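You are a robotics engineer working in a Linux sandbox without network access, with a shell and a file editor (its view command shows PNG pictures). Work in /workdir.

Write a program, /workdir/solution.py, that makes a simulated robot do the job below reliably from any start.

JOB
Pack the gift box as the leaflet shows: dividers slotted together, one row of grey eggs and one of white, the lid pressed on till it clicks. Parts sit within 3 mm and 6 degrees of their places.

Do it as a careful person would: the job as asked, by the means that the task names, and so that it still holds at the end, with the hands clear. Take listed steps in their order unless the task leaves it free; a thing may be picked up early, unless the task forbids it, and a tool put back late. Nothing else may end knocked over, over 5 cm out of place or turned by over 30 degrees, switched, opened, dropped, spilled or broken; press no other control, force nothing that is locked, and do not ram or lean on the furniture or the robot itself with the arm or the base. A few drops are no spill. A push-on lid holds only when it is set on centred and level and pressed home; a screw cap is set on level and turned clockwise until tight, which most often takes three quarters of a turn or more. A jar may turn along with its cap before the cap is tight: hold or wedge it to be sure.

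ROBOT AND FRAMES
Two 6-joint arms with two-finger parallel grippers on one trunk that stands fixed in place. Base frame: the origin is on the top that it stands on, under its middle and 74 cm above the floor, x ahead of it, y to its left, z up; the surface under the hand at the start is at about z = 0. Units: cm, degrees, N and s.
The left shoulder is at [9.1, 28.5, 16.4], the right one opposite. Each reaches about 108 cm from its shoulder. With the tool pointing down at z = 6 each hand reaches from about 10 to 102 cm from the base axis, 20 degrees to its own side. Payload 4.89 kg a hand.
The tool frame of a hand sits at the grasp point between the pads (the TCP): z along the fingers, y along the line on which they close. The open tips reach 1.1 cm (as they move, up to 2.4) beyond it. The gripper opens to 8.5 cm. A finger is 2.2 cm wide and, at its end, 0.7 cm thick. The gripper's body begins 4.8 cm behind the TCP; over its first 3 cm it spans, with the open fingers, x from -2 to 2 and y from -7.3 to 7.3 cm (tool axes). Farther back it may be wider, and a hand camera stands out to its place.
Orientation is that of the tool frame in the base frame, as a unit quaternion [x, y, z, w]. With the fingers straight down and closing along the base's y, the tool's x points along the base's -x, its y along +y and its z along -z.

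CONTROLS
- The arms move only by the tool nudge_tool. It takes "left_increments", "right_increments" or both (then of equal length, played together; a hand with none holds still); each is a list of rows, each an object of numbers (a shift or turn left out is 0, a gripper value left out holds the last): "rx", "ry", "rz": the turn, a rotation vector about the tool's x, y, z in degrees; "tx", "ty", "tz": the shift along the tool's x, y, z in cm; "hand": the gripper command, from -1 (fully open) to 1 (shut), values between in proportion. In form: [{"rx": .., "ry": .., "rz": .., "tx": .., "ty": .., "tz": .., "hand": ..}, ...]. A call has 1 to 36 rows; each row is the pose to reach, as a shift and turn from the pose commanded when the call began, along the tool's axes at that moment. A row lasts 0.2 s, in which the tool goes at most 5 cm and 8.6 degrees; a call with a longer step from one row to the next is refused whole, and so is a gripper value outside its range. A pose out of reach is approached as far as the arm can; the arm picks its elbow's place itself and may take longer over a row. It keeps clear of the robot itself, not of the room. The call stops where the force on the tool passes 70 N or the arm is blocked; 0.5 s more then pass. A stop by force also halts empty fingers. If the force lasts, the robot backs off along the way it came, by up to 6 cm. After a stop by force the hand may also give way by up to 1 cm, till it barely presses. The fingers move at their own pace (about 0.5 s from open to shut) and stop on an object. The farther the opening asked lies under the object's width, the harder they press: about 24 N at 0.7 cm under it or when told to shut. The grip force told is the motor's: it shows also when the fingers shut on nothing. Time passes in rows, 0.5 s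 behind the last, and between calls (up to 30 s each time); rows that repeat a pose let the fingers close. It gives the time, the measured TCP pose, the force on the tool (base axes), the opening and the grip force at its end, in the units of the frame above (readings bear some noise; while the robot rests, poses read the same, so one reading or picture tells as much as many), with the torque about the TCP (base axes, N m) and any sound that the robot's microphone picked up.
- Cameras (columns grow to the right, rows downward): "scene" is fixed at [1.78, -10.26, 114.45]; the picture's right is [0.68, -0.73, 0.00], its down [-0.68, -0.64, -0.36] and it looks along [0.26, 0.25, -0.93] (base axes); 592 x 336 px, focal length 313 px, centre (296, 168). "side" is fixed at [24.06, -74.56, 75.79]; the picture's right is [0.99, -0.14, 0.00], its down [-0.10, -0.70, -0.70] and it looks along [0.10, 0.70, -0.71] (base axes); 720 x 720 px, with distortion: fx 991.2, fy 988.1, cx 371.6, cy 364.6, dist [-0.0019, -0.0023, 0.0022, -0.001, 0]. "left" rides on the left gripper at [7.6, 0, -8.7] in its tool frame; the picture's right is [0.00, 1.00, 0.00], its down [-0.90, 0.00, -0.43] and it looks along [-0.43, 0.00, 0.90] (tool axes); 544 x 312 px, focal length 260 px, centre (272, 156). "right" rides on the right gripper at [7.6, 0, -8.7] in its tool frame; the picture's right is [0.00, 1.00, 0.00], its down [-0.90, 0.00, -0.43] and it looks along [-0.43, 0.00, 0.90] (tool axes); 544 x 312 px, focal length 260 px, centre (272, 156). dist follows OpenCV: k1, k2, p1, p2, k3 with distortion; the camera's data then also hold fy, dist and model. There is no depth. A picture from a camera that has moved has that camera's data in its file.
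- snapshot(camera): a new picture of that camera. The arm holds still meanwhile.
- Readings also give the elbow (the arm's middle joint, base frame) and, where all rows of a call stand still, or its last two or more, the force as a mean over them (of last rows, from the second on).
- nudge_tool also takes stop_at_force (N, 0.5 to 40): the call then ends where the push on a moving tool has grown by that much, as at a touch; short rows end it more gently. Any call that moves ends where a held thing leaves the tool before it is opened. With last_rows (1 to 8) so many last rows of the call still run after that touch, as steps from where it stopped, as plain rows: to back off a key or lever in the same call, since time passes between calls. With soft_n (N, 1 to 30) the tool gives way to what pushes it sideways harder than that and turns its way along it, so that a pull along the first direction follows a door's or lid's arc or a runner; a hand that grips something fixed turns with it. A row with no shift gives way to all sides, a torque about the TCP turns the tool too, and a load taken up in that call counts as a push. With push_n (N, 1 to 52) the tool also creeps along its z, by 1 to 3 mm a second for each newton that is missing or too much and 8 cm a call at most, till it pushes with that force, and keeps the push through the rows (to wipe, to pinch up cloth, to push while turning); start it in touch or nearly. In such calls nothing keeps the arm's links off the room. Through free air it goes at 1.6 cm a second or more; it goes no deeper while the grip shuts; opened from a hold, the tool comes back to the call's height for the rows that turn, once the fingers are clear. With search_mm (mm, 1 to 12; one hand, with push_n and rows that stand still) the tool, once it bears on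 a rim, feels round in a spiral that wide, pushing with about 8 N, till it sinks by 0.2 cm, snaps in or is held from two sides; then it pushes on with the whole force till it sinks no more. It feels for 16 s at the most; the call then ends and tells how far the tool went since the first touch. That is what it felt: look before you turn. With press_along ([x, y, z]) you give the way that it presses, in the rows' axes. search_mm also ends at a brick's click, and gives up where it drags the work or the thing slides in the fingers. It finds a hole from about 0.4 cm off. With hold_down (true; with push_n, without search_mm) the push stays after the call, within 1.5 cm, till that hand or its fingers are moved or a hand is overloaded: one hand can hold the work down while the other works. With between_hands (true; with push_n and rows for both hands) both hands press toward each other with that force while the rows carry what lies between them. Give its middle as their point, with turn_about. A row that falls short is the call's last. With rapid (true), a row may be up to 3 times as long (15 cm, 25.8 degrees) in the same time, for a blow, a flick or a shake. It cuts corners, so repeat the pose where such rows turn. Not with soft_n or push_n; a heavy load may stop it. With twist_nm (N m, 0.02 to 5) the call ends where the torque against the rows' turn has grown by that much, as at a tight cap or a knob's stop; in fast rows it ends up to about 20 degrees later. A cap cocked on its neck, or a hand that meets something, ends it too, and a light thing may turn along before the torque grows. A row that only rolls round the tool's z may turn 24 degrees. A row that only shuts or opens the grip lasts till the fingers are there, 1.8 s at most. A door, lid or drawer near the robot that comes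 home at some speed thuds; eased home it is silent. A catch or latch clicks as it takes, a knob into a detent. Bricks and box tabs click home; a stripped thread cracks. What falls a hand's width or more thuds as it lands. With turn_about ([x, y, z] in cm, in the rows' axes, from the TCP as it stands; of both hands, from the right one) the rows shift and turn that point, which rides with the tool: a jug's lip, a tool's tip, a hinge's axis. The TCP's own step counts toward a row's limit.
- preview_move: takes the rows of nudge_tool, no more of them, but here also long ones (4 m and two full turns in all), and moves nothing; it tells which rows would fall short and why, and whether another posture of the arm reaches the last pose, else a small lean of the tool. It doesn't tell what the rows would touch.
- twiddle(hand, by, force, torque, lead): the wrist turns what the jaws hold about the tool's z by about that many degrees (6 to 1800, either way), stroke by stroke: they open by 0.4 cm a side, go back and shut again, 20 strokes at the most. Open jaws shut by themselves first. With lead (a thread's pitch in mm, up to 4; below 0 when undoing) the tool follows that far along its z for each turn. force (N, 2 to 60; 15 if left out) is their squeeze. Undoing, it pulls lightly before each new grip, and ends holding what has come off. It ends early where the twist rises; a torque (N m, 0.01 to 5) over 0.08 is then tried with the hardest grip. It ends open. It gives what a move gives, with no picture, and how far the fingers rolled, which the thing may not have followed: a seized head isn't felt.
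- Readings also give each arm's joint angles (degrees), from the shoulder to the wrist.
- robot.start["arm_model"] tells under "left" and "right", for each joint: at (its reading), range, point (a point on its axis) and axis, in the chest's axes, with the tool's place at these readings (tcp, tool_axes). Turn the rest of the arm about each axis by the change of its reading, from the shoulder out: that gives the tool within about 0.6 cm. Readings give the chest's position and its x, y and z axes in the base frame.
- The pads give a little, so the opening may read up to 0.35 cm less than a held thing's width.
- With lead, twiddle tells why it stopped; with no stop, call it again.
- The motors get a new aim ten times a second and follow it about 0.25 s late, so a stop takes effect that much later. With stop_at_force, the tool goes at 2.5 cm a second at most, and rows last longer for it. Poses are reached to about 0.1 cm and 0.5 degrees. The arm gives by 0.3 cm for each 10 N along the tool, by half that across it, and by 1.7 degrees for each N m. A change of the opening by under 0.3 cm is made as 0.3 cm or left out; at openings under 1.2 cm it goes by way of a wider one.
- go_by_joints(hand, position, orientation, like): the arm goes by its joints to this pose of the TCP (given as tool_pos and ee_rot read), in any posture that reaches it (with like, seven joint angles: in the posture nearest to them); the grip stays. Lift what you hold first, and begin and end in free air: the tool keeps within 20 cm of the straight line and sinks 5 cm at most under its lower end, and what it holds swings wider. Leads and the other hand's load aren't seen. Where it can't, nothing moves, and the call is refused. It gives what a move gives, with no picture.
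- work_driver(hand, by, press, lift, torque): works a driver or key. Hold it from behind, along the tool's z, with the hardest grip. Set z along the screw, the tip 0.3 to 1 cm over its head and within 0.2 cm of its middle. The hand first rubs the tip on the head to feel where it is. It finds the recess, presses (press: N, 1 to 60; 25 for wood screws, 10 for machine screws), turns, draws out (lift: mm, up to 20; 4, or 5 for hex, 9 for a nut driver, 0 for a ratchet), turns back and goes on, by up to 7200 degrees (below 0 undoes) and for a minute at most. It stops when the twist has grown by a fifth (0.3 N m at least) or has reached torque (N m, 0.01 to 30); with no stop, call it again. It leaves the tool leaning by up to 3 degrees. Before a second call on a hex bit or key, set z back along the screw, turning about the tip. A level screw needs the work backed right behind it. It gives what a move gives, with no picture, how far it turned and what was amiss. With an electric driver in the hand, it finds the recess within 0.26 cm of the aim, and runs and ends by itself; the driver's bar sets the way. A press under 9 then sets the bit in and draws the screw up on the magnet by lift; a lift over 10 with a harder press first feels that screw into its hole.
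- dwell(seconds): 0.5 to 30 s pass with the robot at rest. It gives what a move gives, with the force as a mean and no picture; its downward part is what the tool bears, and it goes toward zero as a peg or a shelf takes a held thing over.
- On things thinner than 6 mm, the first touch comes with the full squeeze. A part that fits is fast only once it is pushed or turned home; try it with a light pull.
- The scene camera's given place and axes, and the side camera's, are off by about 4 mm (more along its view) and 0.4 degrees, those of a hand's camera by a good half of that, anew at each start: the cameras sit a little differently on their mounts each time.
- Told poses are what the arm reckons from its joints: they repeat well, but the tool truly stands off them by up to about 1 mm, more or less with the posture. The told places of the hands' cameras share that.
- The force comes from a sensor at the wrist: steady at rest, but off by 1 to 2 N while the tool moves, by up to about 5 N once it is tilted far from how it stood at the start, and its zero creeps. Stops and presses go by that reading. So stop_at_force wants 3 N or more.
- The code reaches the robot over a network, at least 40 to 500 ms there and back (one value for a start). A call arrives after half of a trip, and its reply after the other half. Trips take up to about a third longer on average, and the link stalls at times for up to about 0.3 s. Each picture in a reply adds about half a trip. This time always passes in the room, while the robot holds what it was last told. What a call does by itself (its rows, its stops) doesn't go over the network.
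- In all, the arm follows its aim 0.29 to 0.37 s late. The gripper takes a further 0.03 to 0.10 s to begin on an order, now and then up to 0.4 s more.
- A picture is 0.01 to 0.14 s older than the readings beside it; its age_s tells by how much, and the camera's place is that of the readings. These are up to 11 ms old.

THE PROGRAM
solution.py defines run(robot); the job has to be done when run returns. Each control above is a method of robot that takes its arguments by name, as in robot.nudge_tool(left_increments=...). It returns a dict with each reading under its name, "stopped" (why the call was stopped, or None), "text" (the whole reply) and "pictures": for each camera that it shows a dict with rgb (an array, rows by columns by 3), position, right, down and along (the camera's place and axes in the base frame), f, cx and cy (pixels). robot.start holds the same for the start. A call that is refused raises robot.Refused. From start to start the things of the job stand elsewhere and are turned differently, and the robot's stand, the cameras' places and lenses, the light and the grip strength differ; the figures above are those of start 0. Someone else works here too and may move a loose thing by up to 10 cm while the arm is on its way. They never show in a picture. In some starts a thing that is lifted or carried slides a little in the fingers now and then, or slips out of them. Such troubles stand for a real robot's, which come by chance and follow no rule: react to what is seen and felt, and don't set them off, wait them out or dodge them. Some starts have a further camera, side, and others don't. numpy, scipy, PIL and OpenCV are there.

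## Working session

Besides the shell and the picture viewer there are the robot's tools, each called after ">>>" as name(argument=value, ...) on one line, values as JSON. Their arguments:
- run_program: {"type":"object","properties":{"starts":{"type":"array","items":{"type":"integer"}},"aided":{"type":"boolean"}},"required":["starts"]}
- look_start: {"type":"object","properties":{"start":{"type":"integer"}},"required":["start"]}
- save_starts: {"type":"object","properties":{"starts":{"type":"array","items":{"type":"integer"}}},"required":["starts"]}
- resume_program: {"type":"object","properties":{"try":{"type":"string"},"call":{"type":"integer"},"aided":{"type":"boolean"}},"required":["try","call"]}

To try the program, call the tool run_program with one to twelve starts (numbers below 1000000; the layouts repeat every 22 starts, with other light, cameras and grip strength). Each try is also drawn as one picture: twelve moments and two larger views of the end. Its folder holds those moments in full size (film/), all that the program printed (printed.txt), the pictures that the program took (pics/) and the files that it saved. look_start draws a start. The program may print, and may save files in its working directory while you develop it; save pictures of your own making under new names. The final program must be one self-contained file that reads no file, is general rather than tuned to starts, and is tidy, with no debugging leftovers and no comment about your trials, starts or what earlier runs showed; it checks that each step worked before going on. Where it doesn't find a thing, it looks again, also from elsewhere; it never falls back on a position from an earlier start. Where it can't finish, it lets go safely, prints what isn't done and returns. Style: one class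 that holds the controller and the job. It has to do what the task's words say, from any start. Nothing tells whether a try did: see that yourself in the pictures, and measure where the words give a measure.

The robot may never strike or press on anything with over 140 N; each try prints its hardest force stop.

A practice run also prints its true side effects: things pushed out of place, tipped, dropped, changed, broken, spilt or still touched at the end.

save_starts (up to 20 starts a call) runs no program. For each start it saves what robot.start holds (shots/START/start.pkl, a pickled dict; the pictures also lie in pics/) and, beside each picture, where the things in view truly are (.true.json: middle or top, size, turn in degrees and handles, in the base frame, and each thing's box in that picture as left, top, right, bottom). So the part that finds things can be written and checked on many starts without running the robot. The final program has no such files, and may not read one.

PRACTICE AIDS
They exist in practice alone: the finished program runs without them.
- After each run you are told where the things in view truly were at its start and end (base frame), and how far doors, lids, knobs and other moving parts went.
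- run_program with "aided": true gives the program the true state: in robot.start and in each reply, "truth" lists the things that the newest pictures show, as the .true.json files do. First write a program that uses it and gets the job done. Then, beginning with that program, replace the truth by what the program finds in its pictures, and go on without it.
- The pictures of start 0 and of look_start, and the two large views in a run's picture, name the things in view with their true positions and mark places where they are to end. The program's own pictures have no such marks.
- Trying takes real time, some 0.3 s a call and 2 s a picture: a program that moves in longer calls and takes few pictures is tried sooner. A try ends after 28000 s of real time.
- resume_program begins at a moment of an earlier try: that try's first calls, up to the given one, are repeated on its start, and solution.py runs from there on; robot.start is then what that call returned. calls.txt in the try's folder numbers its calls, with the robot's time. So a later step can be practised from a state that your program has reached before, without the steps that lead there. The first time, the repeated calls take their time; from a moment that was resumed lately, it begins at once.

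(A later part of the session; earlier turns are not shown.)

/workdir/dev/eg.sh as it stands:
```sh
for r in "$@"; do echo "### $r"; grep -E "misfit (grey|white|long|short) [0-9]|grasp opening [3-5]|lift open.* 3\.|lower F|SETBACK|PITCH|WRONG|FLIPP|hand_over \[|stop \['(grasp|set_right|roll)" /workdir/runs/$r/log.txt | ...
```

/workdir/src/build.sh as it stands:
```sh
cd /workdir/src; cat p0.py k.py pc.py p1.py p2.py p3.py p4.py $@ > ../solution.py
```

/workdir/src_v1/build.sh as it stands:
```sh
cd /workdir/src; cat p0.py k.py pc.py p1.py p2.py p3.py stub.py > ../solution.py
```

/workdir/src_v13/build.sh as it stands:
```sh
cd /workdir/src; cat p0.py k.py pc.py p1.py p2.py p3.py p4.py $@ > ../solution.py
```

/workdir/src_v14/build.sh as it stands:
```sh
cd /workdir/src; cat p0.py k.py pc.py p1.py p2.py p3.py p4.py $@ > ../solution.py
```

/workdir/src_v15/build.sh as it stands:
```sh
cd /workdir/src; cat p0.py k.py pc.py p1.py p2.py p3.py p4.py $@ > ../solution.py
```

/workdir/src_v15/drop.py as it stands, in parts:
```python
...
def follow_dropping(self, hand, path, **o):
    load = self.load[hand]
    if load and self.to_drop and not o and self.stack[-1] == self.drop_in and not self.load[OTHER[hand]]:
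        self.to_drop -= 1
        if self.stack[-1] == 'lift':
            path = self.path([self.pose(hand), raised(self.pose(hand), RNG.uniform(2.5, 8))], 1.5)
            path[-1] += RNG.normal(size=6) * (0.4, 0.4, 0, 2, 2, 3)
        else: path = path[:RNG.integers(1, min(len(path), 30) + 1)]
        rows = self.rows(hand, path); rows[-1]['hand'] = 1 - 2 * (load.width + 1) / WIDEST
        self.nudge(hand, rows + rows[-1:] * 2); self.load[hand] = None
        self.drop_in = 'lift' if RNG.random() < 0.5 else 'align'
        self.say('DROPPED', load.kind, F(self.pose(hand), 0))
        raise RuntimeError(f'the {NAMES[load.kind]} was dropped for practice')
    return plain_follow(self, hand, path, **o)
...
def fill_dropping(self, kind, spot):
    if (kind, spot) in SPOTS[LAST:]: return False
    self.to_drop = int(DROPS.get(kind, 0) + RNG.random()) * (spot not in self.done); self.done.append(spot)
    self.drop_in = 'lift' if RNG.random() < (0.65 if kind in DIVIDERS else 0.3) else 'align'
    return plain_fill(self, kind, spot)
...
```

>>> run_program(starts=[53,54], aided=true)

```text
start 53: the program ran to its end; ended at 1126 s after 471 calls; force stops 0; side effects: none; picture: runs/023_start53/film.png
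truly, at the start (base frame, cm): gift box middle [40.0, 0.1, 1.7], turned -12.0 degrees; long divider middle [45.7, -21.8, 2.4], turned -83.0 degrees; short divider middle [37.4, -22.9, 2.4], turned -83.0 degrees; short divider middle [41.5, -22.3, 2.4], turned -83.0 degrees; grey duck egg middle [5.3, 16.1, 2.3], turned -96.0 degrees; grey duck egg middle [22.1, 5.9, 2.3], turned 101.0 degrees; grey duck egg middle [51.0, 30.4, 2.3], turned 63.0 degrees; white duck egg middle [35.8, 12.9, 2.3], turned -174.0 degrees; white duck egg middle [47.1, 42.1, 2.3], turned 104.0 degrees; white duck egg middle [45.8, 13.8, 2.3], turned 63.0 degrees; clear lid middle [18.8, -18.6, 3.1], turned -83.0 degrees; leaflet middle [63.4, 0.8, 13.3], turned -91.0 degrees; divider stand middle [41.5, -22.3, 1.0], turned -83.0 degrees; egg flat middle [32.2, 27.0, 0.6], turned -90.0 degrees
truly, at the end (base frame, cm): gift box middle [40.2, 0.3, 1.7], turned -12.0 degrees; long divider middle [40.2, 0.3, 1.8], turned -12.0 degrees; short divider middle [43.3, -0.4, 1.8], turned -102.0 degrees; short divider middle [37.1, 0.9, 1.8], turned -102.0 degrees; grey duck egg middle [40.9, 2.9, 2.7], turned -10.0 degrees; grey duck egg middle [46.9, 1.5, 2.7], turned 168.0 degrees; grey duck egg middle [34.6, 4.3, 2.7], turned -12.0 degrees; white duck egg middle [33.3, -0.9, 2.7], turned 167.0 degrees; white duck egg middle [47.1, 42.1, 2.3], turned 104.0 degrees; white duck egg middle [45.8, 13.8, 2.3], turned 63.0 degrees; clear lid middle [18.8, -18.6, 3.1], turned -83.0 degrees; egg flat middle [32.2, 27.0, 0.6], turned -90.0 degrees; leaflet middle [63.4, 0.8, 13.3], turned -91.0 degrees; divider stand middle [41.5, -22.3, 1.0], turned -82.0 degrees
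Setback: flipped for practice.
Setback: wrong cell for practice.
Not done: white egg, white egg, lid

start 54: the program ran to its end; ended at 1968 s after 768 calls; force stops 0; side effects: none; picture: runs/023_start54/film.png
truly, at the start (base frame, cm): gift box middle [19.0, 1.6, 1.7], turned 3.0 degrees; long divider middle [52.2, -18.2, 2.4], turned -103.0 degrees; short divider middle [44.0, -16.3, 2.4], turned -103.0 degrees; short divider middle [48.1, -17.3, 2.4], turned -103.0 degrees; grey duck egg middle [12.8, 21.9, 2.3], turned -121.0 degrees; grey duck egg middle [20.5, 32.2, 2.3], turned 111.0 degrees; grey duck egg middle [42.9, 4.8, 2.3], turned -68.0 degrees; white duck egg middle [45.5, 47.6, 2.3], turned 107.0 degrees; white duck egg middle [34.9, 15.8, 2.3], turned -137.0 degrees; white duck egg middle [44.4, 26.4, 2.3], turned 118.0 degrees; clear lid middle [16.7, -19.6, 3.1], turned -1.0 degrees; leaflet middle [62.3, 14.7, 13.3], turned -92.0 degrees; divider stand middle [48.1, -17.3, 1.0], turned -103.0 degrees; egg flat middle [32.2, 37.0, 0.6], turned -90.0 degrees
truly, at the end (base frame, cm): gift box middle [19.5, 0.5, 1.7], turned 7.0 degrees; long divider middle [19.5, 0.6, 1.8], turned -173.0 degrees; short divider middle [22.6, 0.9, 1.8], turned 95.0 degrees; short divider middle [16.4, 0.2, 1.8], turned -83.0 degrees; grey duck egg middle [25.3, 4.0, 2.7], turned -173.0 degrees; grey duck egg middle [19.2, 3.3, 2.7], turned -175.0 degrees; grey duck egg middle [13.0, 2.6, 2.7], turned 5.0 degrees; white duck egg middle [45.5, 47.6, 2.3], turned 107.0 degrees; white duck egg middle [34.9, 15.8, 2.3], turned -137.0 degrees; white duck egg middle [13.6, -2.8, 2.7], turned -176.0 degrees; clear lid middle [16.7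, -19.6, 3.1], turned -1.0 degrees; divider stand middle [48.2, -17.3, 1.0], turned -103.0 degrees; egg flat middle [32.2, 37.0, 0.6], turned -90.0 degrees
Setback: flipped for practice.
Setback: the short divider is no longer where it was seen.
Setback: the short divider is no longer where it was seen.
Setback: the grey egg slipped out of the left hand.
Setback: the grey egg was moved.
Setback: the grey egg slipped out of the right hand.
Setback: wrong cell for practice.
Setback: the grey egg was moved.
Not done: white egg, white egg, lid
```

```bash
cd /workdir; sh dev/eg.sh 023_start53 023_start54
```

```text
### 023_start53
 183.2 p25 misfit long 0.28 [0.35 -0.04 0.11 179.92 0.06 -0.26] true [-0.10 -0.02 0.00 0.00]
 264.3 p36 misfit short 0.22 [0.03 -0.08 0.13 -179.06 -0.02 -0.02] true [-0.04 -0.07 0.00 0.00]
 336.7 p41 hand_over [42 -0 24 0 -0 90] [38 14 24 180 -0 90]
 336.7 p41 FLIPPED short
 451.2 p49 hand_over [42 0 24 0 -0 -90] [38 -14 24 -180 0 -90]
 506.6 p55 misfit short 0.23 [0.03 -0.03 0.14 0.68 0.12 0.26] true [0.06 -0.03 0.00 0.00]
 522.8 p57 misfit long 0.28 [0.35 -0.01 0.17 0.20 -0.11 0.05] true [-0.10 -0.02 0.00 0.00]
 534.0 p59 misfit short 0.22 [0.01 0.08 0.13 1.10 0.17 0.03] true [0.04 0.05 0.00 0.00]
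 548.0 p61 misfit short 0.25 [0.03 -0.04 0.15 0.42 -0.01 0.10] true [0.06 -0.03 0.00 0.00]
 579.9 p66 grasp opening 4.48 [-0.16 -0.00 -1.97 2.44 -0.06 0.10]
 597.4 p68 PITCHED
 624.3 p72 misfit grey 4.92 [0.14 -0.21 0.12 -2.09 29.51 0.00] true [0.13 -0.24 0.05 -3.00]
 643.4 p75 grasp opening 4.08 [-0.04 0.00 -3.10 -177.54 24.32 -0.08]
 683.1 p79 misfit grey 0.43 [-0.10 0.08 0.07 -1.71 0.00 0.00] true [-0.13 0.01 0.05 0.00]
 713.0 p84 grasp opening 4.44 [0.01 0.00 -1.99 2.20 -0.21 0.30]
 730.0 p86 PITCHED
 762.4 p90 misfit grey 4.77 [0.05 -0.03 0.13 -178.73 28.60 0.00] true [-0.05 -0.07 0.05 1.00]
 781.2 p93 grasp opening 4.08 [-0.04 0.00 -3.13 178.71 23.87 -0.10]
 815.5 p97 misfit grey 0.43 [0.12 0.06 0.10 -179.26 0.00 0.00] true [0.04 -0.05 0.05 -0.00]
 878.3 p102 grasp opening 4.44 [-0.10 0.00 -1.99 0.16 0.33 0.14]
 893.9 p104 WRONG CELL
 950.6 p112 grasp opening 4.12 [-0.13 0.00 -3.00 38.45 -0.16 0.20]
 990.3 p118 misfit grey 0.38 [0.08 0.07 -0.01 2.29 0.00 0.00] true [0.14 0.07 0.05 2.00]
1024.7 p123 grasp opening 4.4 [-0.08 -0.00 -1.99 3.33 -0.33 -0.15]
1041.1 p125 PITCHED
1067.9 p129 misfit white 4.38 [-0.00 -0.00 0.07 -0.77 26.30 0.00] true [-0.02 -0.04 0.05 -1.00]
1091.8 p132 grasp opening 4.24 [-0.06 -0.00 -3.02 -179.51 24.11 0.01]
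1126.1 p136 misfit white 0.55 [-0.16 -0.04 0.04 -0.73 0.00 0.00] true [-0.24 0.01 0.05 -1.00]
### 023_start54
 215.6 p25 misfit long 0.06 [0.03 -0.03 -0.02 -179.88 -0.15 -0.16] true [0.00 0.00 0.00 -0.00]
 303.9 p36 misfit short 0.12 [-0.01 -0.04 0.07 0.38 0.04 0.16] true [0.06 -0.03 0.00 0.00]
 379.0 p41 hand_over [42 -0 24 -0 0 90] [38 14 24 -180 0 90]
 379.0 p41 FLIPPED short
 462.6 p48  ['fill', 'approach'] the short divider is no longer where it was seen
 518.0 p56  ['fill', 'grasp'] the short divider is no longer where it was seen
 627.3 p64 hand_over [42 -0 24 -0 0 90] [38 14 24 180 -0 90]
 682.5 p70 misfit short 0.22 [0.03 0.03 0.13 178.81 -0.27 -0.14] true [0.04 0.02 0.00 0.00]
 694.4 p72 misfit long 0.29 [0.37 -0.01 0.17 -0.10 -0.13 0.11] true [0.00 0.00 0.00 -0.00]
 709.6 p74 misfit short 0.23 [-0.02 0.04 0.14 0.04 0.13 0.43] true [-0.04 -0.02 0.00 0.00]
 722.4 p76 misfit short 0.20 [0.02 0.01 0.12 -1.05 0.02 0.20] true [0.04 0.02 0.00 0.00]
 757.1 p81 grasp opening 4.28 [-0.01 -0.00 -2.00 -1.76 -0.16 -0.03]
 776.7 p83 PITCHED
 805.2 p87 misfit grey 4.48 [0.04 0.05 0.09 0.95 26.87 -0.00] true [0.09 0.01 0.05 1.00]
 830.9 p90 grasp opening 3.77 [-0.08 -0.00 -3.33 -179.70 23.65 0.19]
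 836.3 p90  ['fill', 'set_right', 'lower'] the grey egg slipped out of the left hand
 883.5 p97 misfit grey 1.57 [0.47 -0.00 0.02 -3.13 0.00 0.00] true [0.49 -0.01 0.05 -3.00]
 903.1 p100 grasp opening 3.71 [-0.00 -0.00 -3.29 -3.92 -12.01 1.11]
 938.9 p104 misfit grey 0.68 [0.02 0.20 0.04 0.54 0.00 0.00] true [0.00 0.31 0.05 -0.00]
 986.3 p109 grasp opening 4.25 [-0.01 0.00 -2.03 2.89 0.12 -0.19]
1004.5 p111 PITCHED
1032.6 p115 misfit grey 4.31 [0.10 0.14 -0.02 0.55 25.86 0.00] true [-0.01 0.16 0.05 1.00]
1046.5 p117  ['fill', 'grasp'] the grey egg was moved
1099.7 p124 misfit grey 4.55 [0.10 0.13 0.00 0.64 27.33 0.00] true [-0.01 0.16 0.05 1.00]
1120.1 p127 grasp opening 3.67 [-0.04 -0.00 -3.36 -0.29 24.23 -0.11]
1124.6 p127  ['fill', 'set_right', 'lower'] the grey egg slipped out of the right hand
1177.6 p134 misfit grey 3.25 [0.54 0.10 0.13 12.45 19.51 0.00] true [0.49 0.03 0.15 12.00]
1198.0 p137 grasp opening 3.67 [-0.03 -0.00 -3.25 -0.91 11.87 -0.15]
1233.3 p141 misfit grey 0.68 [-0.06 -0.05 -0.03 -4.08 0.00 0.00] true [-0.21 0.07 0.05 -3.00]
1263.6 p144 grasp opening 3.71 [-0.04 0.00 -3.20 -0.87 0.00 0.23]
1298.4 p148 misfit grey 0.42 [-0.12 -0.03 0.05 2.49 0.00 0.00] true [-0.21 0.07 0.05 1.00]
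1327.8 p153 grasp opening 4.32 [-0.00 -0.00 -2.04 -1.51 0.10 0.99]
1345.4 p155 WRONG CELL
1402.2 p163  ['fill', 'grasp'] the grey egg was moved
1466.9 p171 grasp opening 3.88 [-0.00 0.00 -3.07 148.37 0.09 -0.13]
1469.1 p171 lift opening 3.88
1508.6 p177 misfit grey 0.25 [0.07 -0.02 0.04 -0.68 0.00 0.00] true [-0.06 -0.01 0.05 -1.00]
1549.0 p182 grasp opening 4.39 [-0.03 -0.00 -1.98 1.26 -0.26 0.01]
1568.8 p184 PITCHED
1599.9 p188 misfit white 1.19 [-0.35 -0.07 0.21 -0.06 0.00 0.00] true [-0.39 -0.04 0.15 -0.00]
1624.7 p191 grasp opening 3.77 [-0.02 -0.00 -3.27 -172.77 -0.03 0.23]
1668.3 p195 misfit white 3.59 [0.26 0.13 0.14 21.56 0.00 0.00] true [0.22 0.13 0.05 22.00]
1687.7 p198 grasp opening 3.91 [0.12 -0.00 -3.20 158.96 -0.24 0.22]
1722.9 p202 misfit white 4.23 [-0.04 0.12 0.09 0.14 25.38 0.00] true [-0.08 0.15 0.05 -0.00]
1748.1 p205 grasp opening 3.88 [-0.01 -0.00 -3.29 177.93 24.23 -0.03]
1753.2 p205 lower False off [-0.19 -0.12 1.06 0.28 0.10 -0.54]
1785.7 p209 misfit white 4.74 [0.40 -0.11 0.11 3.07 28.45 -0.00] true [0.41 -0.18 0.05 2.00]
1811.2 p212 grasp opening 3.71 [-0.08 -0.00 -3.25 -179.01 11.87 0.07]
1816.8 p212 lower False off [-0.06 -0.17 0.76 0.16 -0.32 -0.36]
1848.8 p216 misfit white 4.74 [0.48 -0.04 0.11 3.56 28.42 -0.00] true [0.41 0.02 0.05 3.00]
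1874.8 p219 grasp opening 3.71 [-0.11 -0.00 -3.35 -179.58 12.17 -0.08]
1912.0 p223 misfit white 0.85 [0.22 -0.12 0.03 1.70 0.00 0.00] true [0.19 -0.06 0.05 -0.00]
1933.2 p226 grasp opening 3.94 [0.13 0.00 -3.09 36.50 -0.36 -0.02]
1967.7 p230 misfit white 0.48 [-0.04 0.00 0.06 -2.91 0.00 0.00] true [0.00 0.06 0.05 -3.00]
```

```bash
cd /workdir; cp -r src src_v16; sed -i "s/^DROPS = .*/DROPS = {'long': 1, 'short': 1}; LAST = 3/; s/RNG.uniform(2.5, 8)/RNG.uniform(4, 8.5)/; s/(0.65 if kind in DIVIDERS else 0.3)/(0.8 if kind in DIVIDERS else 0.3)/" src/drop.py; sh src/build.sh dbg.py drop.py; python3 -c "import solution"
```

```text
(no output)
```

>>> run_program(starts=[55,56,57,59,60,63,64,66], aided=true)

```text
start 55: the program ran to its end; ended at 977 s after 339 calls; force stops 0; side effects: none; picture: runs/024_start55/film.png
truly, at the start (base frame, cm): gift box middle [26.2, -5.0, 1.7], turned -90.0 degrees; long divider middle [42.2, -30.2, 2.4], turned -73.0 degrees; short divider middle [34.2, -32.6, 2.4], turned -73.0 degrees; short divider middle [38.2, -31.4, 2.4], turned -73.0 degrees; grey duck egg middle [46.7, 26.1, 2.3], turned 111.0 degrees; grey duck egg middle [13.1, -1.1, 2.3], turned 82.0 degrees; grey duck egg middle [39.6, 40.2, 2.3], turned 172.0 degrees; white duck egg middle [39.9, 4.1, 2.3], turned 67.0 degrees; white duck egg middle [17.1, 12.2, 2.3], turned 89.0 degrees; white duck egg middle [37.9, -9.5, 2.3], turned -84.0 degrees; clear lid middle [22.6, -38.6, 3.1], turned 84.0 degrees; divider stand middle [38.2, -31.4, 1.0], turned -73.0 degrees; leaflet middle [56.6, -2.1, 13.3], turned -90.0 degrees
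truly, at the end (base frame, cm): gift box middle [26.2, -4.8, 1.7], turned -90.0 degrees; long divider middle [26.2, -4.8, 1.8], turned -90.0 degrees; short divider middle [26.2, -1.7, 1.8], turned 0.0 degrees; short divider middle [26.2, -8.0, 1.8], turned 0.0 degrees; grey duck egg middle [46.7, 26.1, 2.3], turned 111.0 degrees; grey duck egg middle [13.1, -1.1, 2.3], turned 82.0 degrees; grey duck egg middle [39.6, 40.2, 2.3], turned 172.0 degrees; white duck egg middle [39.9, 4.1, 2.3], turned 67.0 degrees; white duck egg middle [17.1, 12.2, 2.3], turned 89.0 degrees; white duck egg middle [37.9, -9.5, 2.3], turned -84.0 degrees; clear lid middle [26.2, -47.6, 3.1], turned 84.0 degrees; divider stand middle [38.2, -31.4, 1.0], turned -74.0 degrees; leaflet middle [56.6, -2.1, 13.3], turned -90.0 degrees; egg flat middle [27.2, 22.0, 0.6], turned -90.0 degrees
Setback: the long divider was dropped for practice.
Setback: the short divider was dropped for practice.
Setback: the short divider was dropped for practice.
Setback: the short divider slipped out of the right hand.
Setback: no short divider is seen.
Setback: no short divider is seen.
Setback: the short divider is no longer where it was seen.
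Not done: grey egg, grey egg, grey egg, white egg, white egg, white egg, lid

start 56: the program ran to its end; ended at 810 s after 266 calls; force stops 0; side effects: none; picture: runs/024_start56/film.png
truly, at the start (base frame, cm): gift box middle [29.3, 10.9, 1.7], turned 152.0 degrees; long divider middle [48.0, -15.7, 2.4], turned -88.0 degrees; short divider middle [39.6, -16.0, 2.4], turned -88.0 degrees; short divider middle [43.8, -15.9, 2.4], turned -88.0 degrees; grey duck egg middle [44.6, 42.7, 2.3], turned -90.0 degrees; grey duck egg middle [47.1, 23.7, 2.3], turned 86.0 degrees; grey duck egg middle [21.5, 32.9, 2.3], turned 130.0 degrees; white duck egg middle [29.5, 54.3, 2.3], turned 160.0 degrees; white duck egg middle [47.5, 35.6, 2.3], turned 6.0 degrees; white duck egg middle [48.7, 2.1, 2.3], turned 172.0 degrees; clear lid middle [20.3, -17.8, 3.1], turned -135.0 degrees; leaflet middle [64.4, 12.6, 13.3], turned -90.0 degrees; divider stand middle [43.8, -15.9, 1.0], turned -88.0 degrees; egg flat middle [32.2, 37.0, 0.6], turned -90.0 degrees
truly, at the end (base frame, cm): gift box middle [29.3, 10.9, 1.7], turned 153.0 degrees; long divider middle [29.3, 10.9, 1.8], turned -27.0 degrees; short divider middle [26.5, 12.4, 1.8], turned -118.0 degrees; short divider middle [32.1, 9.5, 1.8], turned 62.0 degrees; grey duck egg middle [44.6, 42.7, 2.3], turned -90.0 degrees; grey duck egg middle [47.1, 23.7, 2.3], turned 86.0 degrees; grey duck egg middle [21.5, 32.9, 2.3], turned 130.0 degrees; white duck egg middle [29.5, 54.3, 2.3], turned 160.0 degrees; white duck egg middle [47.5, 35.6, 2.3], turned 6.0 degrees; white duck egg middle [48.7, 2.1, 2.3], turned 172.0 degrees; clear lid middle [20.3, -17.8, 3.1], turned -135.0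 degrees; leaflet middle [64.4, 12.6, 13.3], turned -90.0 degrees; divider stand middle [43.9, -15.9, 1.0], turned -88.0 degrees; egg flat middle [32.2, 37.0, 0.6], turned -90.0 degrees; yellow lollipop middle [25.2, 96.0, 5.1], turned -90.0 degrees; red lollipop middle [30.0, 96.1, 5.1], turned -90.0 degrees
Setback: the long divider was dropped for practice.
Setback: the short divider was dropped for practice.
Setback: the short divider was dropped for practice.
Not done: grey egg, grey egg, grey egg, white egg, white egg, white egg, lid

start 57: the program ran to its end; ended at 765 s after 272 calls; force stops 0; side effects: none; picture: runs/024_start57/film.png
truly, at the start (base frame, cm): gift box middle [27.3, 5.0, 1.7], turned -88.0 degrees; long divider middle [45.0, -19.5, 2.4], turned -107.0 degrees; short divider middle [36.9, -17.0, 2.4], turned -107.0 degrees; short divider middle [40.9, -18.3, 2.4], turned -107.0 degrees; grey duck egg middle [39.2, 39.4, 2.7], turned 19.0 degrees; grey duck egg middle [38.5, 13.8, 2.3], turned 74.0 degrees; grey duck egg middle [13.3, 19.1, 2.3], turned -40.0 degrees; white duck egg middle [18.9, 27.4, 2.3], turned -180.0 degrees; white duck egg middle [41.9, 19.6, 2.3], turned -25.0 degrees; white duck egg middle [42.2, 5.9, 2.3], turned 165.0 degrees; clear lid middle [12.3, -21.3, 3.1], turned -88.0 degrees; leaflet middle [63.8, 9.2, 13.3], turned -91.0 degrees; divider stand middle [40.9, -18.3, 1.0], turned -107.0 degrees; egg flat middle [36.2, 37.5, 0.6], turned -72.0 degrees
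truly, at the end (base frame, cm): gift box middle [27.4, 5.2, 1.7], turned -87.0 degrees; long divider middle [27.4, 5.2, 1.8], turned -87.0 degrees; short divider middle [27.2, 8.3, 1.8], turned -177.0 degrees; short divider middle [27.6, 2.0, 1.8], turned -178.0 degrees; grey duck egg middle [39.2, 39.4, 2.7], turned 19.0 degrees; grey duck egg middle [38.5, 13.8, 2.3], turned 74.0 degrees; grey duck egg middle [13.3, 19.1, 2.3], turned -40.0 degrees; white duck egg middle [18.9, 27.4, 2.3], turned -180.0 degrees; white duck egg middle [41.9, 19.6, 2.3], turned -25.0 degrees; white duck egg middle [42.2, 5.9, 2.3], turned 165.0 degrees; clear lid middle [12.3, -21.3, 3.1], turned -88.0 degrees; divider stand middle [41.1, -18.3, 1.0], turned -107.0 degrees; leaflet middle [63.8, 9.2, 13.3], turned -91.0 degrees
Setback: the long divider was dropped for practice.
Setback: the short divider was dropped for practice.
Setback: the short divider is no longer where it was seen.
Setback: the short divider was dropped for practice.
Not done: grey egg, grey egg, grey egg, white egg, white egg, white egg, lid

start 59: the program ran to its end; ended at 690 s after 235 calls; force stops 0; side effects: none; picture: runs/024_start59/film.png
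truly, at the start (base frame, cm): gift box middle [32.5, -0.6, 1.7], turned -94.0 degrees; long divider middle [48.4, -24.0, 2.4], turned -90.0 degrees; short divider middle [40.0, -24.0, 2.4], turned -90.0 degrees; short divider middle [44.2, -24.0, 2.4], turned -90.0 degrees; grey duck egg middle [18.4, -6.1, 2.3], turned 82.0 degrees; grey duck egg middle [29.7, 44.4, 2.3], turned 46.0 degrees; grey duck egg middle [43.9, -0.3, 2.3], turned -57.0 degrees; white duck egg middle [45.8, 9.1, 2.3], turned -165.0 degrees; white duck egg middle [7.5, 26.7, 2.3], turned 112.0 degrees; white duck egg middle [50.0, 17.7, 2.3], turned -75.0 degrees; clear lid middle [19.8, -23.6, 3.1], turned 33.0 degrees; leaflet middle [61.7, -11.1, 13.3], turned -89.0 degrees; divider stand middle [44.2, -24.0, 1.0], turned -90.0 degrees; egg flat middle [32.2, 27.0, 0.6], turned -90.0 degrees
truly, at the end (base frame, cm): gift box middle [32.6, -0.4, 1.7], turned -94.0 degrees; long divider middle [32.6, -0.4, 1.8], turned -94.0 degrees; short divider middle [32.4, -3.5, 1.8], turned -4.0 degrees; short divider middle [32.8, 2.7, 1.8], turned -3.0 degrees; grey duck egg middle [18.4, -6.1, 2.3], turned 82.0 degrees; grey duck egg middle [29.7, 44.4, 2.3], turned 46.0 degrees; grey duck egg middle [43.9, -0.3, 2.3], turned -57.0 degrees; white duck egg middle [45.8, 9.1, 2.3], turned -165.0 degrees; white duck egg middle [7.5, 26.7, 2.3], turned 112.0 degrees; white duck egg middle [50.0, 17.7, 2.3], turned -75.0 degrees; clear lid middle [19.8, -23.6, 3.1], turned 33.0 degrees; divider stand middle [44.2, -24.0, 1.0], turned -90.0 degrees; leaflet middle [61.7, -11.1, 13.3], turned -89.0 degrees; purple lollipop middle [39.4, 85.9, 5.1], turned -90.0 degrees; orange lollipop middle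 [34.6, 85.9, 5.1], turned -90.0 degrees; egg flat middle [32.2, 27.0, 0.6], turned -90.0 degrees
Setback: the long divider was dropped for practice.
Setback: the short divider was dropped for practice.
Setback: the short divider was dropped for practice.
Not done: grey egg, grey egg, grey egg, white egg, white egg, white egg, lid

start 60: the program ran to its end; ended at 1015 s after 319 calls; force stops 0; side effects: none; picture: runs/024_start60/film.png
truly, at the start (base frame, cm): gift box middle [30.3, 5.3, 1.7], turned -89.0 degrees; long divider middle [47.4, -19.6, 2.4], turned -105.0 degrees; short divider middle [39.3, -17.4, 2.4], turned -105.0 degrees; short divider middle [43.4, -18.5, 2.4], turned -105.0 degrees; grey duck egg middle [45.4, 24.1, 2.3], turned 126.0 degrees; grey duck egg middle [42.3, 8.1, 2.3], turned -129.0 degrees; grey duck egg middle [18.8, 15.2, 2.3], turned 127.0 degrees; white duck egg middle [38.4, 54.6, 2.3], turned 150.0 degrees; white duck egg middle [47.8, 38.9, 2.3], turned -70.0 degrees; white duck egg middle [12.3, 24.6, 2.3], turned 121.0 degrees; clear lid middle [12.2, -20.3, 3.1], turned 67.0 degrees; leaflet middle [63.1, 9.0, 13.3], turned -89.0 degrees; divider stand middle [43.4, -18.5, 1.0], turned -105.0 degrees; egg flat middle [32.2, 37.0, 0.6], turned -90.0 degrees
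truly, at the end (base frame, cm): gift box middle [30.3, 5.5, 1.7], turned -89.0 degrees; long divider middle [30.3, 5.5, 1.8], turned -89.0 degrees; short divider middle [30.2, 8.6, 1.8], turned 1.0 degrees; short divider middle [30.3, 2.4, 1.8], turned -179.0 degrees; grey duck egg middle [45.4, 24.1, 2.3], turned 126.0 degrees; grey duck egg middle [42.3, 8.1, 2.3], turned -129.0 degrees; grey duck egg middle [18.8, 15.2, 2.3], turned 127.0 degrees; white duck egg middle [38.4, 54.6, 2.3], turned 150.0 degrees; white duck egg middle [47.8, 38.9, 2.3], turned -70.0 degrees; white duck egg middle [12.3, 24.6, 2.3], turned 121.0 degrees; clear lid middle [12.2, -20.3, 3.1], turned 67.0 degrees; divider stand middle [43.3, -18.5, 1.0], turned -105.0 degrees; leaflet middle [63.1, 9.0, 13.3], turned -89.0 degrees; egg flat middle [32.2, 37.0, 0.6], turned -90.0 degrees
Setback: the long divider was dropped for practice.
Setback: the short divider was dropped for practice.
Setback: the short divider is no longer where it was seen.
Setback: the short divider was dropped for practice.
Setback: the hands touched.
Setback: the short divider slipped out of the left hand.
Not done: grey egg, grey egg, grey egg, white egg, white egg, white egg, lid

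start 63: the program ran to its end; ended at 950 s after 331 calls; force stops 0; side effects: none; picture: runs/024_start63/film.png
truly, at the start (base frame, cm): gift box middle [37.8, -3.1, 1.7], turned 177.0 degrees; long divider middle [46.7, -25.5, 2.4], turned -67.0 degrees; short divider middle [39.0, -28.8, 2.4], turned -67.0 degrees; short divider middle [42.8, -27.2, 2.4], turned -67.0 degrees; grey duck egg middle [28.5, 39.9, 2.3], turned -87.0 degrees; grey duck egg middle [45.4, 19.2, 2.3], turned 112.0 degrees; grey duck egg middle [53.8, 22.5, 2.3], turned 117.0 degrees; white duck egg middle [20.1, -8.7, 2.3], turned 81.0 degrees; white duck egg middle [24.2, 9.8, 2.7], turned -60.0 degrees; white duck egg middle [46.8, 9.6, 2.3], turned 144.0 degrees; clear lid middle [24.4, -30.1, 3.1], turned 115.0 degrees; leaflet middle [63.9, -8.1, 13.3], turned -90.0 degrees; divider stand middle [42.8, -27.2, 1.0], turned -67.0 degrees; egg flat middle [28.2, 17.4, 0.6], turned -92.0 degrees
truly, at the end (base frame, cm): gift box middle [37.8, -3.2, 1.7], turned 177.0 degrees; long divider middle [37.8, -3.2, 1.8], turned 177.0 degrees; short divider middle [34.6, -3.1, 1.8], turned -93.0 degrees; short divider middle [40.9, -3.4, 1.8], turned -92.0 degrees; grey duck egg middle [28.5, 39.9, 2.3], turned -87.0 degrees; grey duck egg middle [45.4, 19.2, 2.3], turned 112.0 degrees; grey duck egg middle [53.8, 22.5, 2.3], turned 117.0 degrees; white duck egg middle [24.2, 9.8, 2.7], turned -60.0 degrees; white duck egg middle [46.8, 9.6, 2.3], turned 144.0 degrees; clear lid middle [24.4, -30.1, 3.1], turned 115.0 degrees; egg flat middle [28.2, 17.4, 0.6], turned -92.0 degrees; divider stand middle [42.8, -27.2, 1.0], turned -68.0 degrees; leaflet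 middle [63.9, -8.1, 13.3], turned -90.0 degrees
Setback: the long divider was dropped for practice.
Setback: the long divider slipped out of the right hand.
Setback: the short divider was dropped for practice.
Setback: the short divider slipped out of the left hand.
Setback: the right arm fell short.
Setback: the short divider is no longer where it was seen.
Setback: the short divider was dropped for practice.
Not done: grey egg, grey egg, grey egg, white egg, white egg, white egg, lid

start 64: the program ran to its end; ended at 663 s after 250 calls; force stops 0; side effects: none; picture: runs/024_start64/film.png
truly, at the start (base frame, cm): gift box middle [21.4, -3.4, 1.7], turned 63.0 degrees; long divider middle [48.0, -23.4, 2.4], turned -63.0 degrees; short divider middle [40.5, -27.2, 2.4], turned -63.0 degrees; short divider middle [44.3, -25.3, 2.4], turned -63.0 degrees; grey duck egg middle [47.2, 21.7, 2.3], turned 52.0 degrees; grey duck egg middle [46.1, -2.0, 2.3], turned -91.0 degrees; grey duck egg middle [36.8, 3.9, 2.3], turned -21.0 degrees; white duck egg middle [36.7, -4.4, 2.3], turned 97.0 degrees; white duck egg middle [49.4, 34.9, 2.3], turned 101.0 degrees; white duck egg middle [15.7, 21.6, 2.3], turned -127.0 degrees; clear lid middle [22.9, -29.4, 3.1], turned -61.0 degrees; leaflet middle [64.0, -3.4, 13.3], turned -89.0 degrees; divider stand middle [44.3, -25.3, 1.0], turned -63.0 degrees; egg flat middle [32.2, 27.0, 0.6], turned -90.0 degrees
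truly, at the end (base frame, cm): gift box middle [21.4, -3.4, 1.7], turned 63.0 degrees; long divider middle [21.4, -3.4, 1.8], turned -117.0 degrees; short divider middle [20.0, -6.2, 1.8], turned -26.0 degrees; short divider middle [22.8, -0.6, 1.8], turned -27.0 degrees; grey duck egg middle [47.2, 21.7, 2.3], turned 52.0 degrees; grey duck egg middle [46.1, -2.0, 2.3], turned -91.0 degrees; grey duck egg middle [36.8, 3.9, 2.3], turned -21.0 degrees; white duck egg middle [36.7, -4.4, 2.3], turned 97.0 degrees; white duck egg middle [49.4, 34.9, 2.3], turned 101.0 degrees; white duck egg middle [15.7, 21.6, 2.3], turned -127.0 degrees; clear lid middle [22.9, -29.4, 3.1], turned -61.0 degrees; divider stand middle [44.3, -25.3, 1.0], turned -64.0 degrees; egg flat middle [32.2, 27.0, 0.6], turned -90.0 degrees
Setback: the long divider was dropped for practice.
Setback: the short divider was dropped for practice.
Setback: the short divider was dropped for practice.
Not done: grey egg, grey egg, grey egg, white egg, white egg, white egg, lid

start 66: the program ran to its end; ended at 739 s after 272 calls; force stops 0; side effects: none; picture: runs/024_start66/film.png
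truly, at the start (base frame, cm): gift box middle [30.4, 0.1, 1.7], turned 103.0 degrees; long divider middle [48.9, -25.0, 2.4], turned -87.0 degrees; short divider middle [40.5, -25.4, 2.4], turned -87.0 degrees; short divider middle [44.7, -25.2, 2.4], turned -87.0 degrees; grey duck egg middle [34.9, 40.1, 2.3], turned -92.0 degrees; grey duck egg middle [45.5, 26.6, 2.3], turned 21.0 degrees; grey duck egg middle [7.9, 26.6, 2.3], turned 161.0 degrees; white duck egg middle [21.4, 45.3, 2.3], turned -128.0 degrees; white duck egg middle [16.9, 16.0, 2.3], turned 25.0 degrees; white duck egg middle [44.7, 5.4, 2.3], turned 56.0 degrees; clear lid middle [15.2, -26.8, 3.1], turned 163.0 degrees; leaflet middle [64.1, 0.0, 13.3], turned -90.0 degrees; divider stand middle [44.7, -25.2, 1.0], turned -87.0 degrees; egg flat middle [32.2, 27.0, 0.6], turned -90.0 degrees
truly, at the end (base frame, cm): gift box middle [28.5, 4.6, 1.7], turned -167.0 degrees; long divider middle [28.6, 4.6, 1.8], turned 13.0 degrees; short divider middle [25.6, 4.0, 1.8], turned 102.0 degrees; short divider middle [31.6, 5.3, 1.8], turned -77.0 degrees; grey duck egg middle [34.9, 40.1, 2.3], turned -92.0 degrees; grey duck egg middle [45.5, 26.6, 2.3], turned 21.0 degrees; grey duck egg middle [7.9, 26.6, 2.3], turned 161.0 degrees; white duck egg middle [21.4, 45.3, 2.3], turned -128.0 degrees; white duck egg middle [16.9, 16.0, 2.3], turned 25.0 degrees; white duck egg middle [44.7, 5.4, 2.3], turned 56.0 degrees; clear lid middle [15.2, -26.8, 3.1], turned 163.0 degrees; egg flat middle [32.2, 27.0, 0.6], turned -90.0 degrees; divider stand middle [44.8, -25.2, 1.0], turned -87.0 degrees; leaflet middle [64.1, 0.0, 13.3], turned -90.0 degrees
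Setback: the long divider was dropped for practice.
Setback: the short divider was dropped for practice.
Setback: the short divider was dropped for practice.
Not done: grey egg, grey egg, grey egg, white egg, white egg, white egg, lid
```

```bash
cd /workdir; sh src/build.sh; awk 'length>120' solution.py | head; python3 -c "import solution; print('ok')"; wc solution.py; ls; ls dev src
```

```text
ok
 1326  9143 75629 solution.py
dev
pics
runs
shots
solution.py
src
src_v1
src_v13
src_v14
src_v15
src_v16
start0
dev:
__pycache__
cache.py
chroma.py
crop.py
dl.sh
ed.py
eg.sh
egg4.py
eggstat.py
ex.py
fake.py
fallen.py
fitbox.py
fitdiv.py
fitshow.py
flt.sh
gfit.py
judge.py
kin.py
lean.py
lean2.py
lg.sh
m1.png
m2.png
mont.py
mount.py
moved.py
offline.py
post.py
probe_an.py
refit.py
routes.py
sh.py
slope.py
summ.py
t_cal.py
t_div.py
t_egg3.py
t_eggs.py
t_held.py
t_held2.py
t_search.py
trace.py
truth.py
up.py
vis.py
wayup.py
wb.py

src:
build.sh
dbg.py
drop.py
k.py
odd.py
p0.py
p1.py
p2.py
p3.py
p4.py
pc.py
stub.py
```

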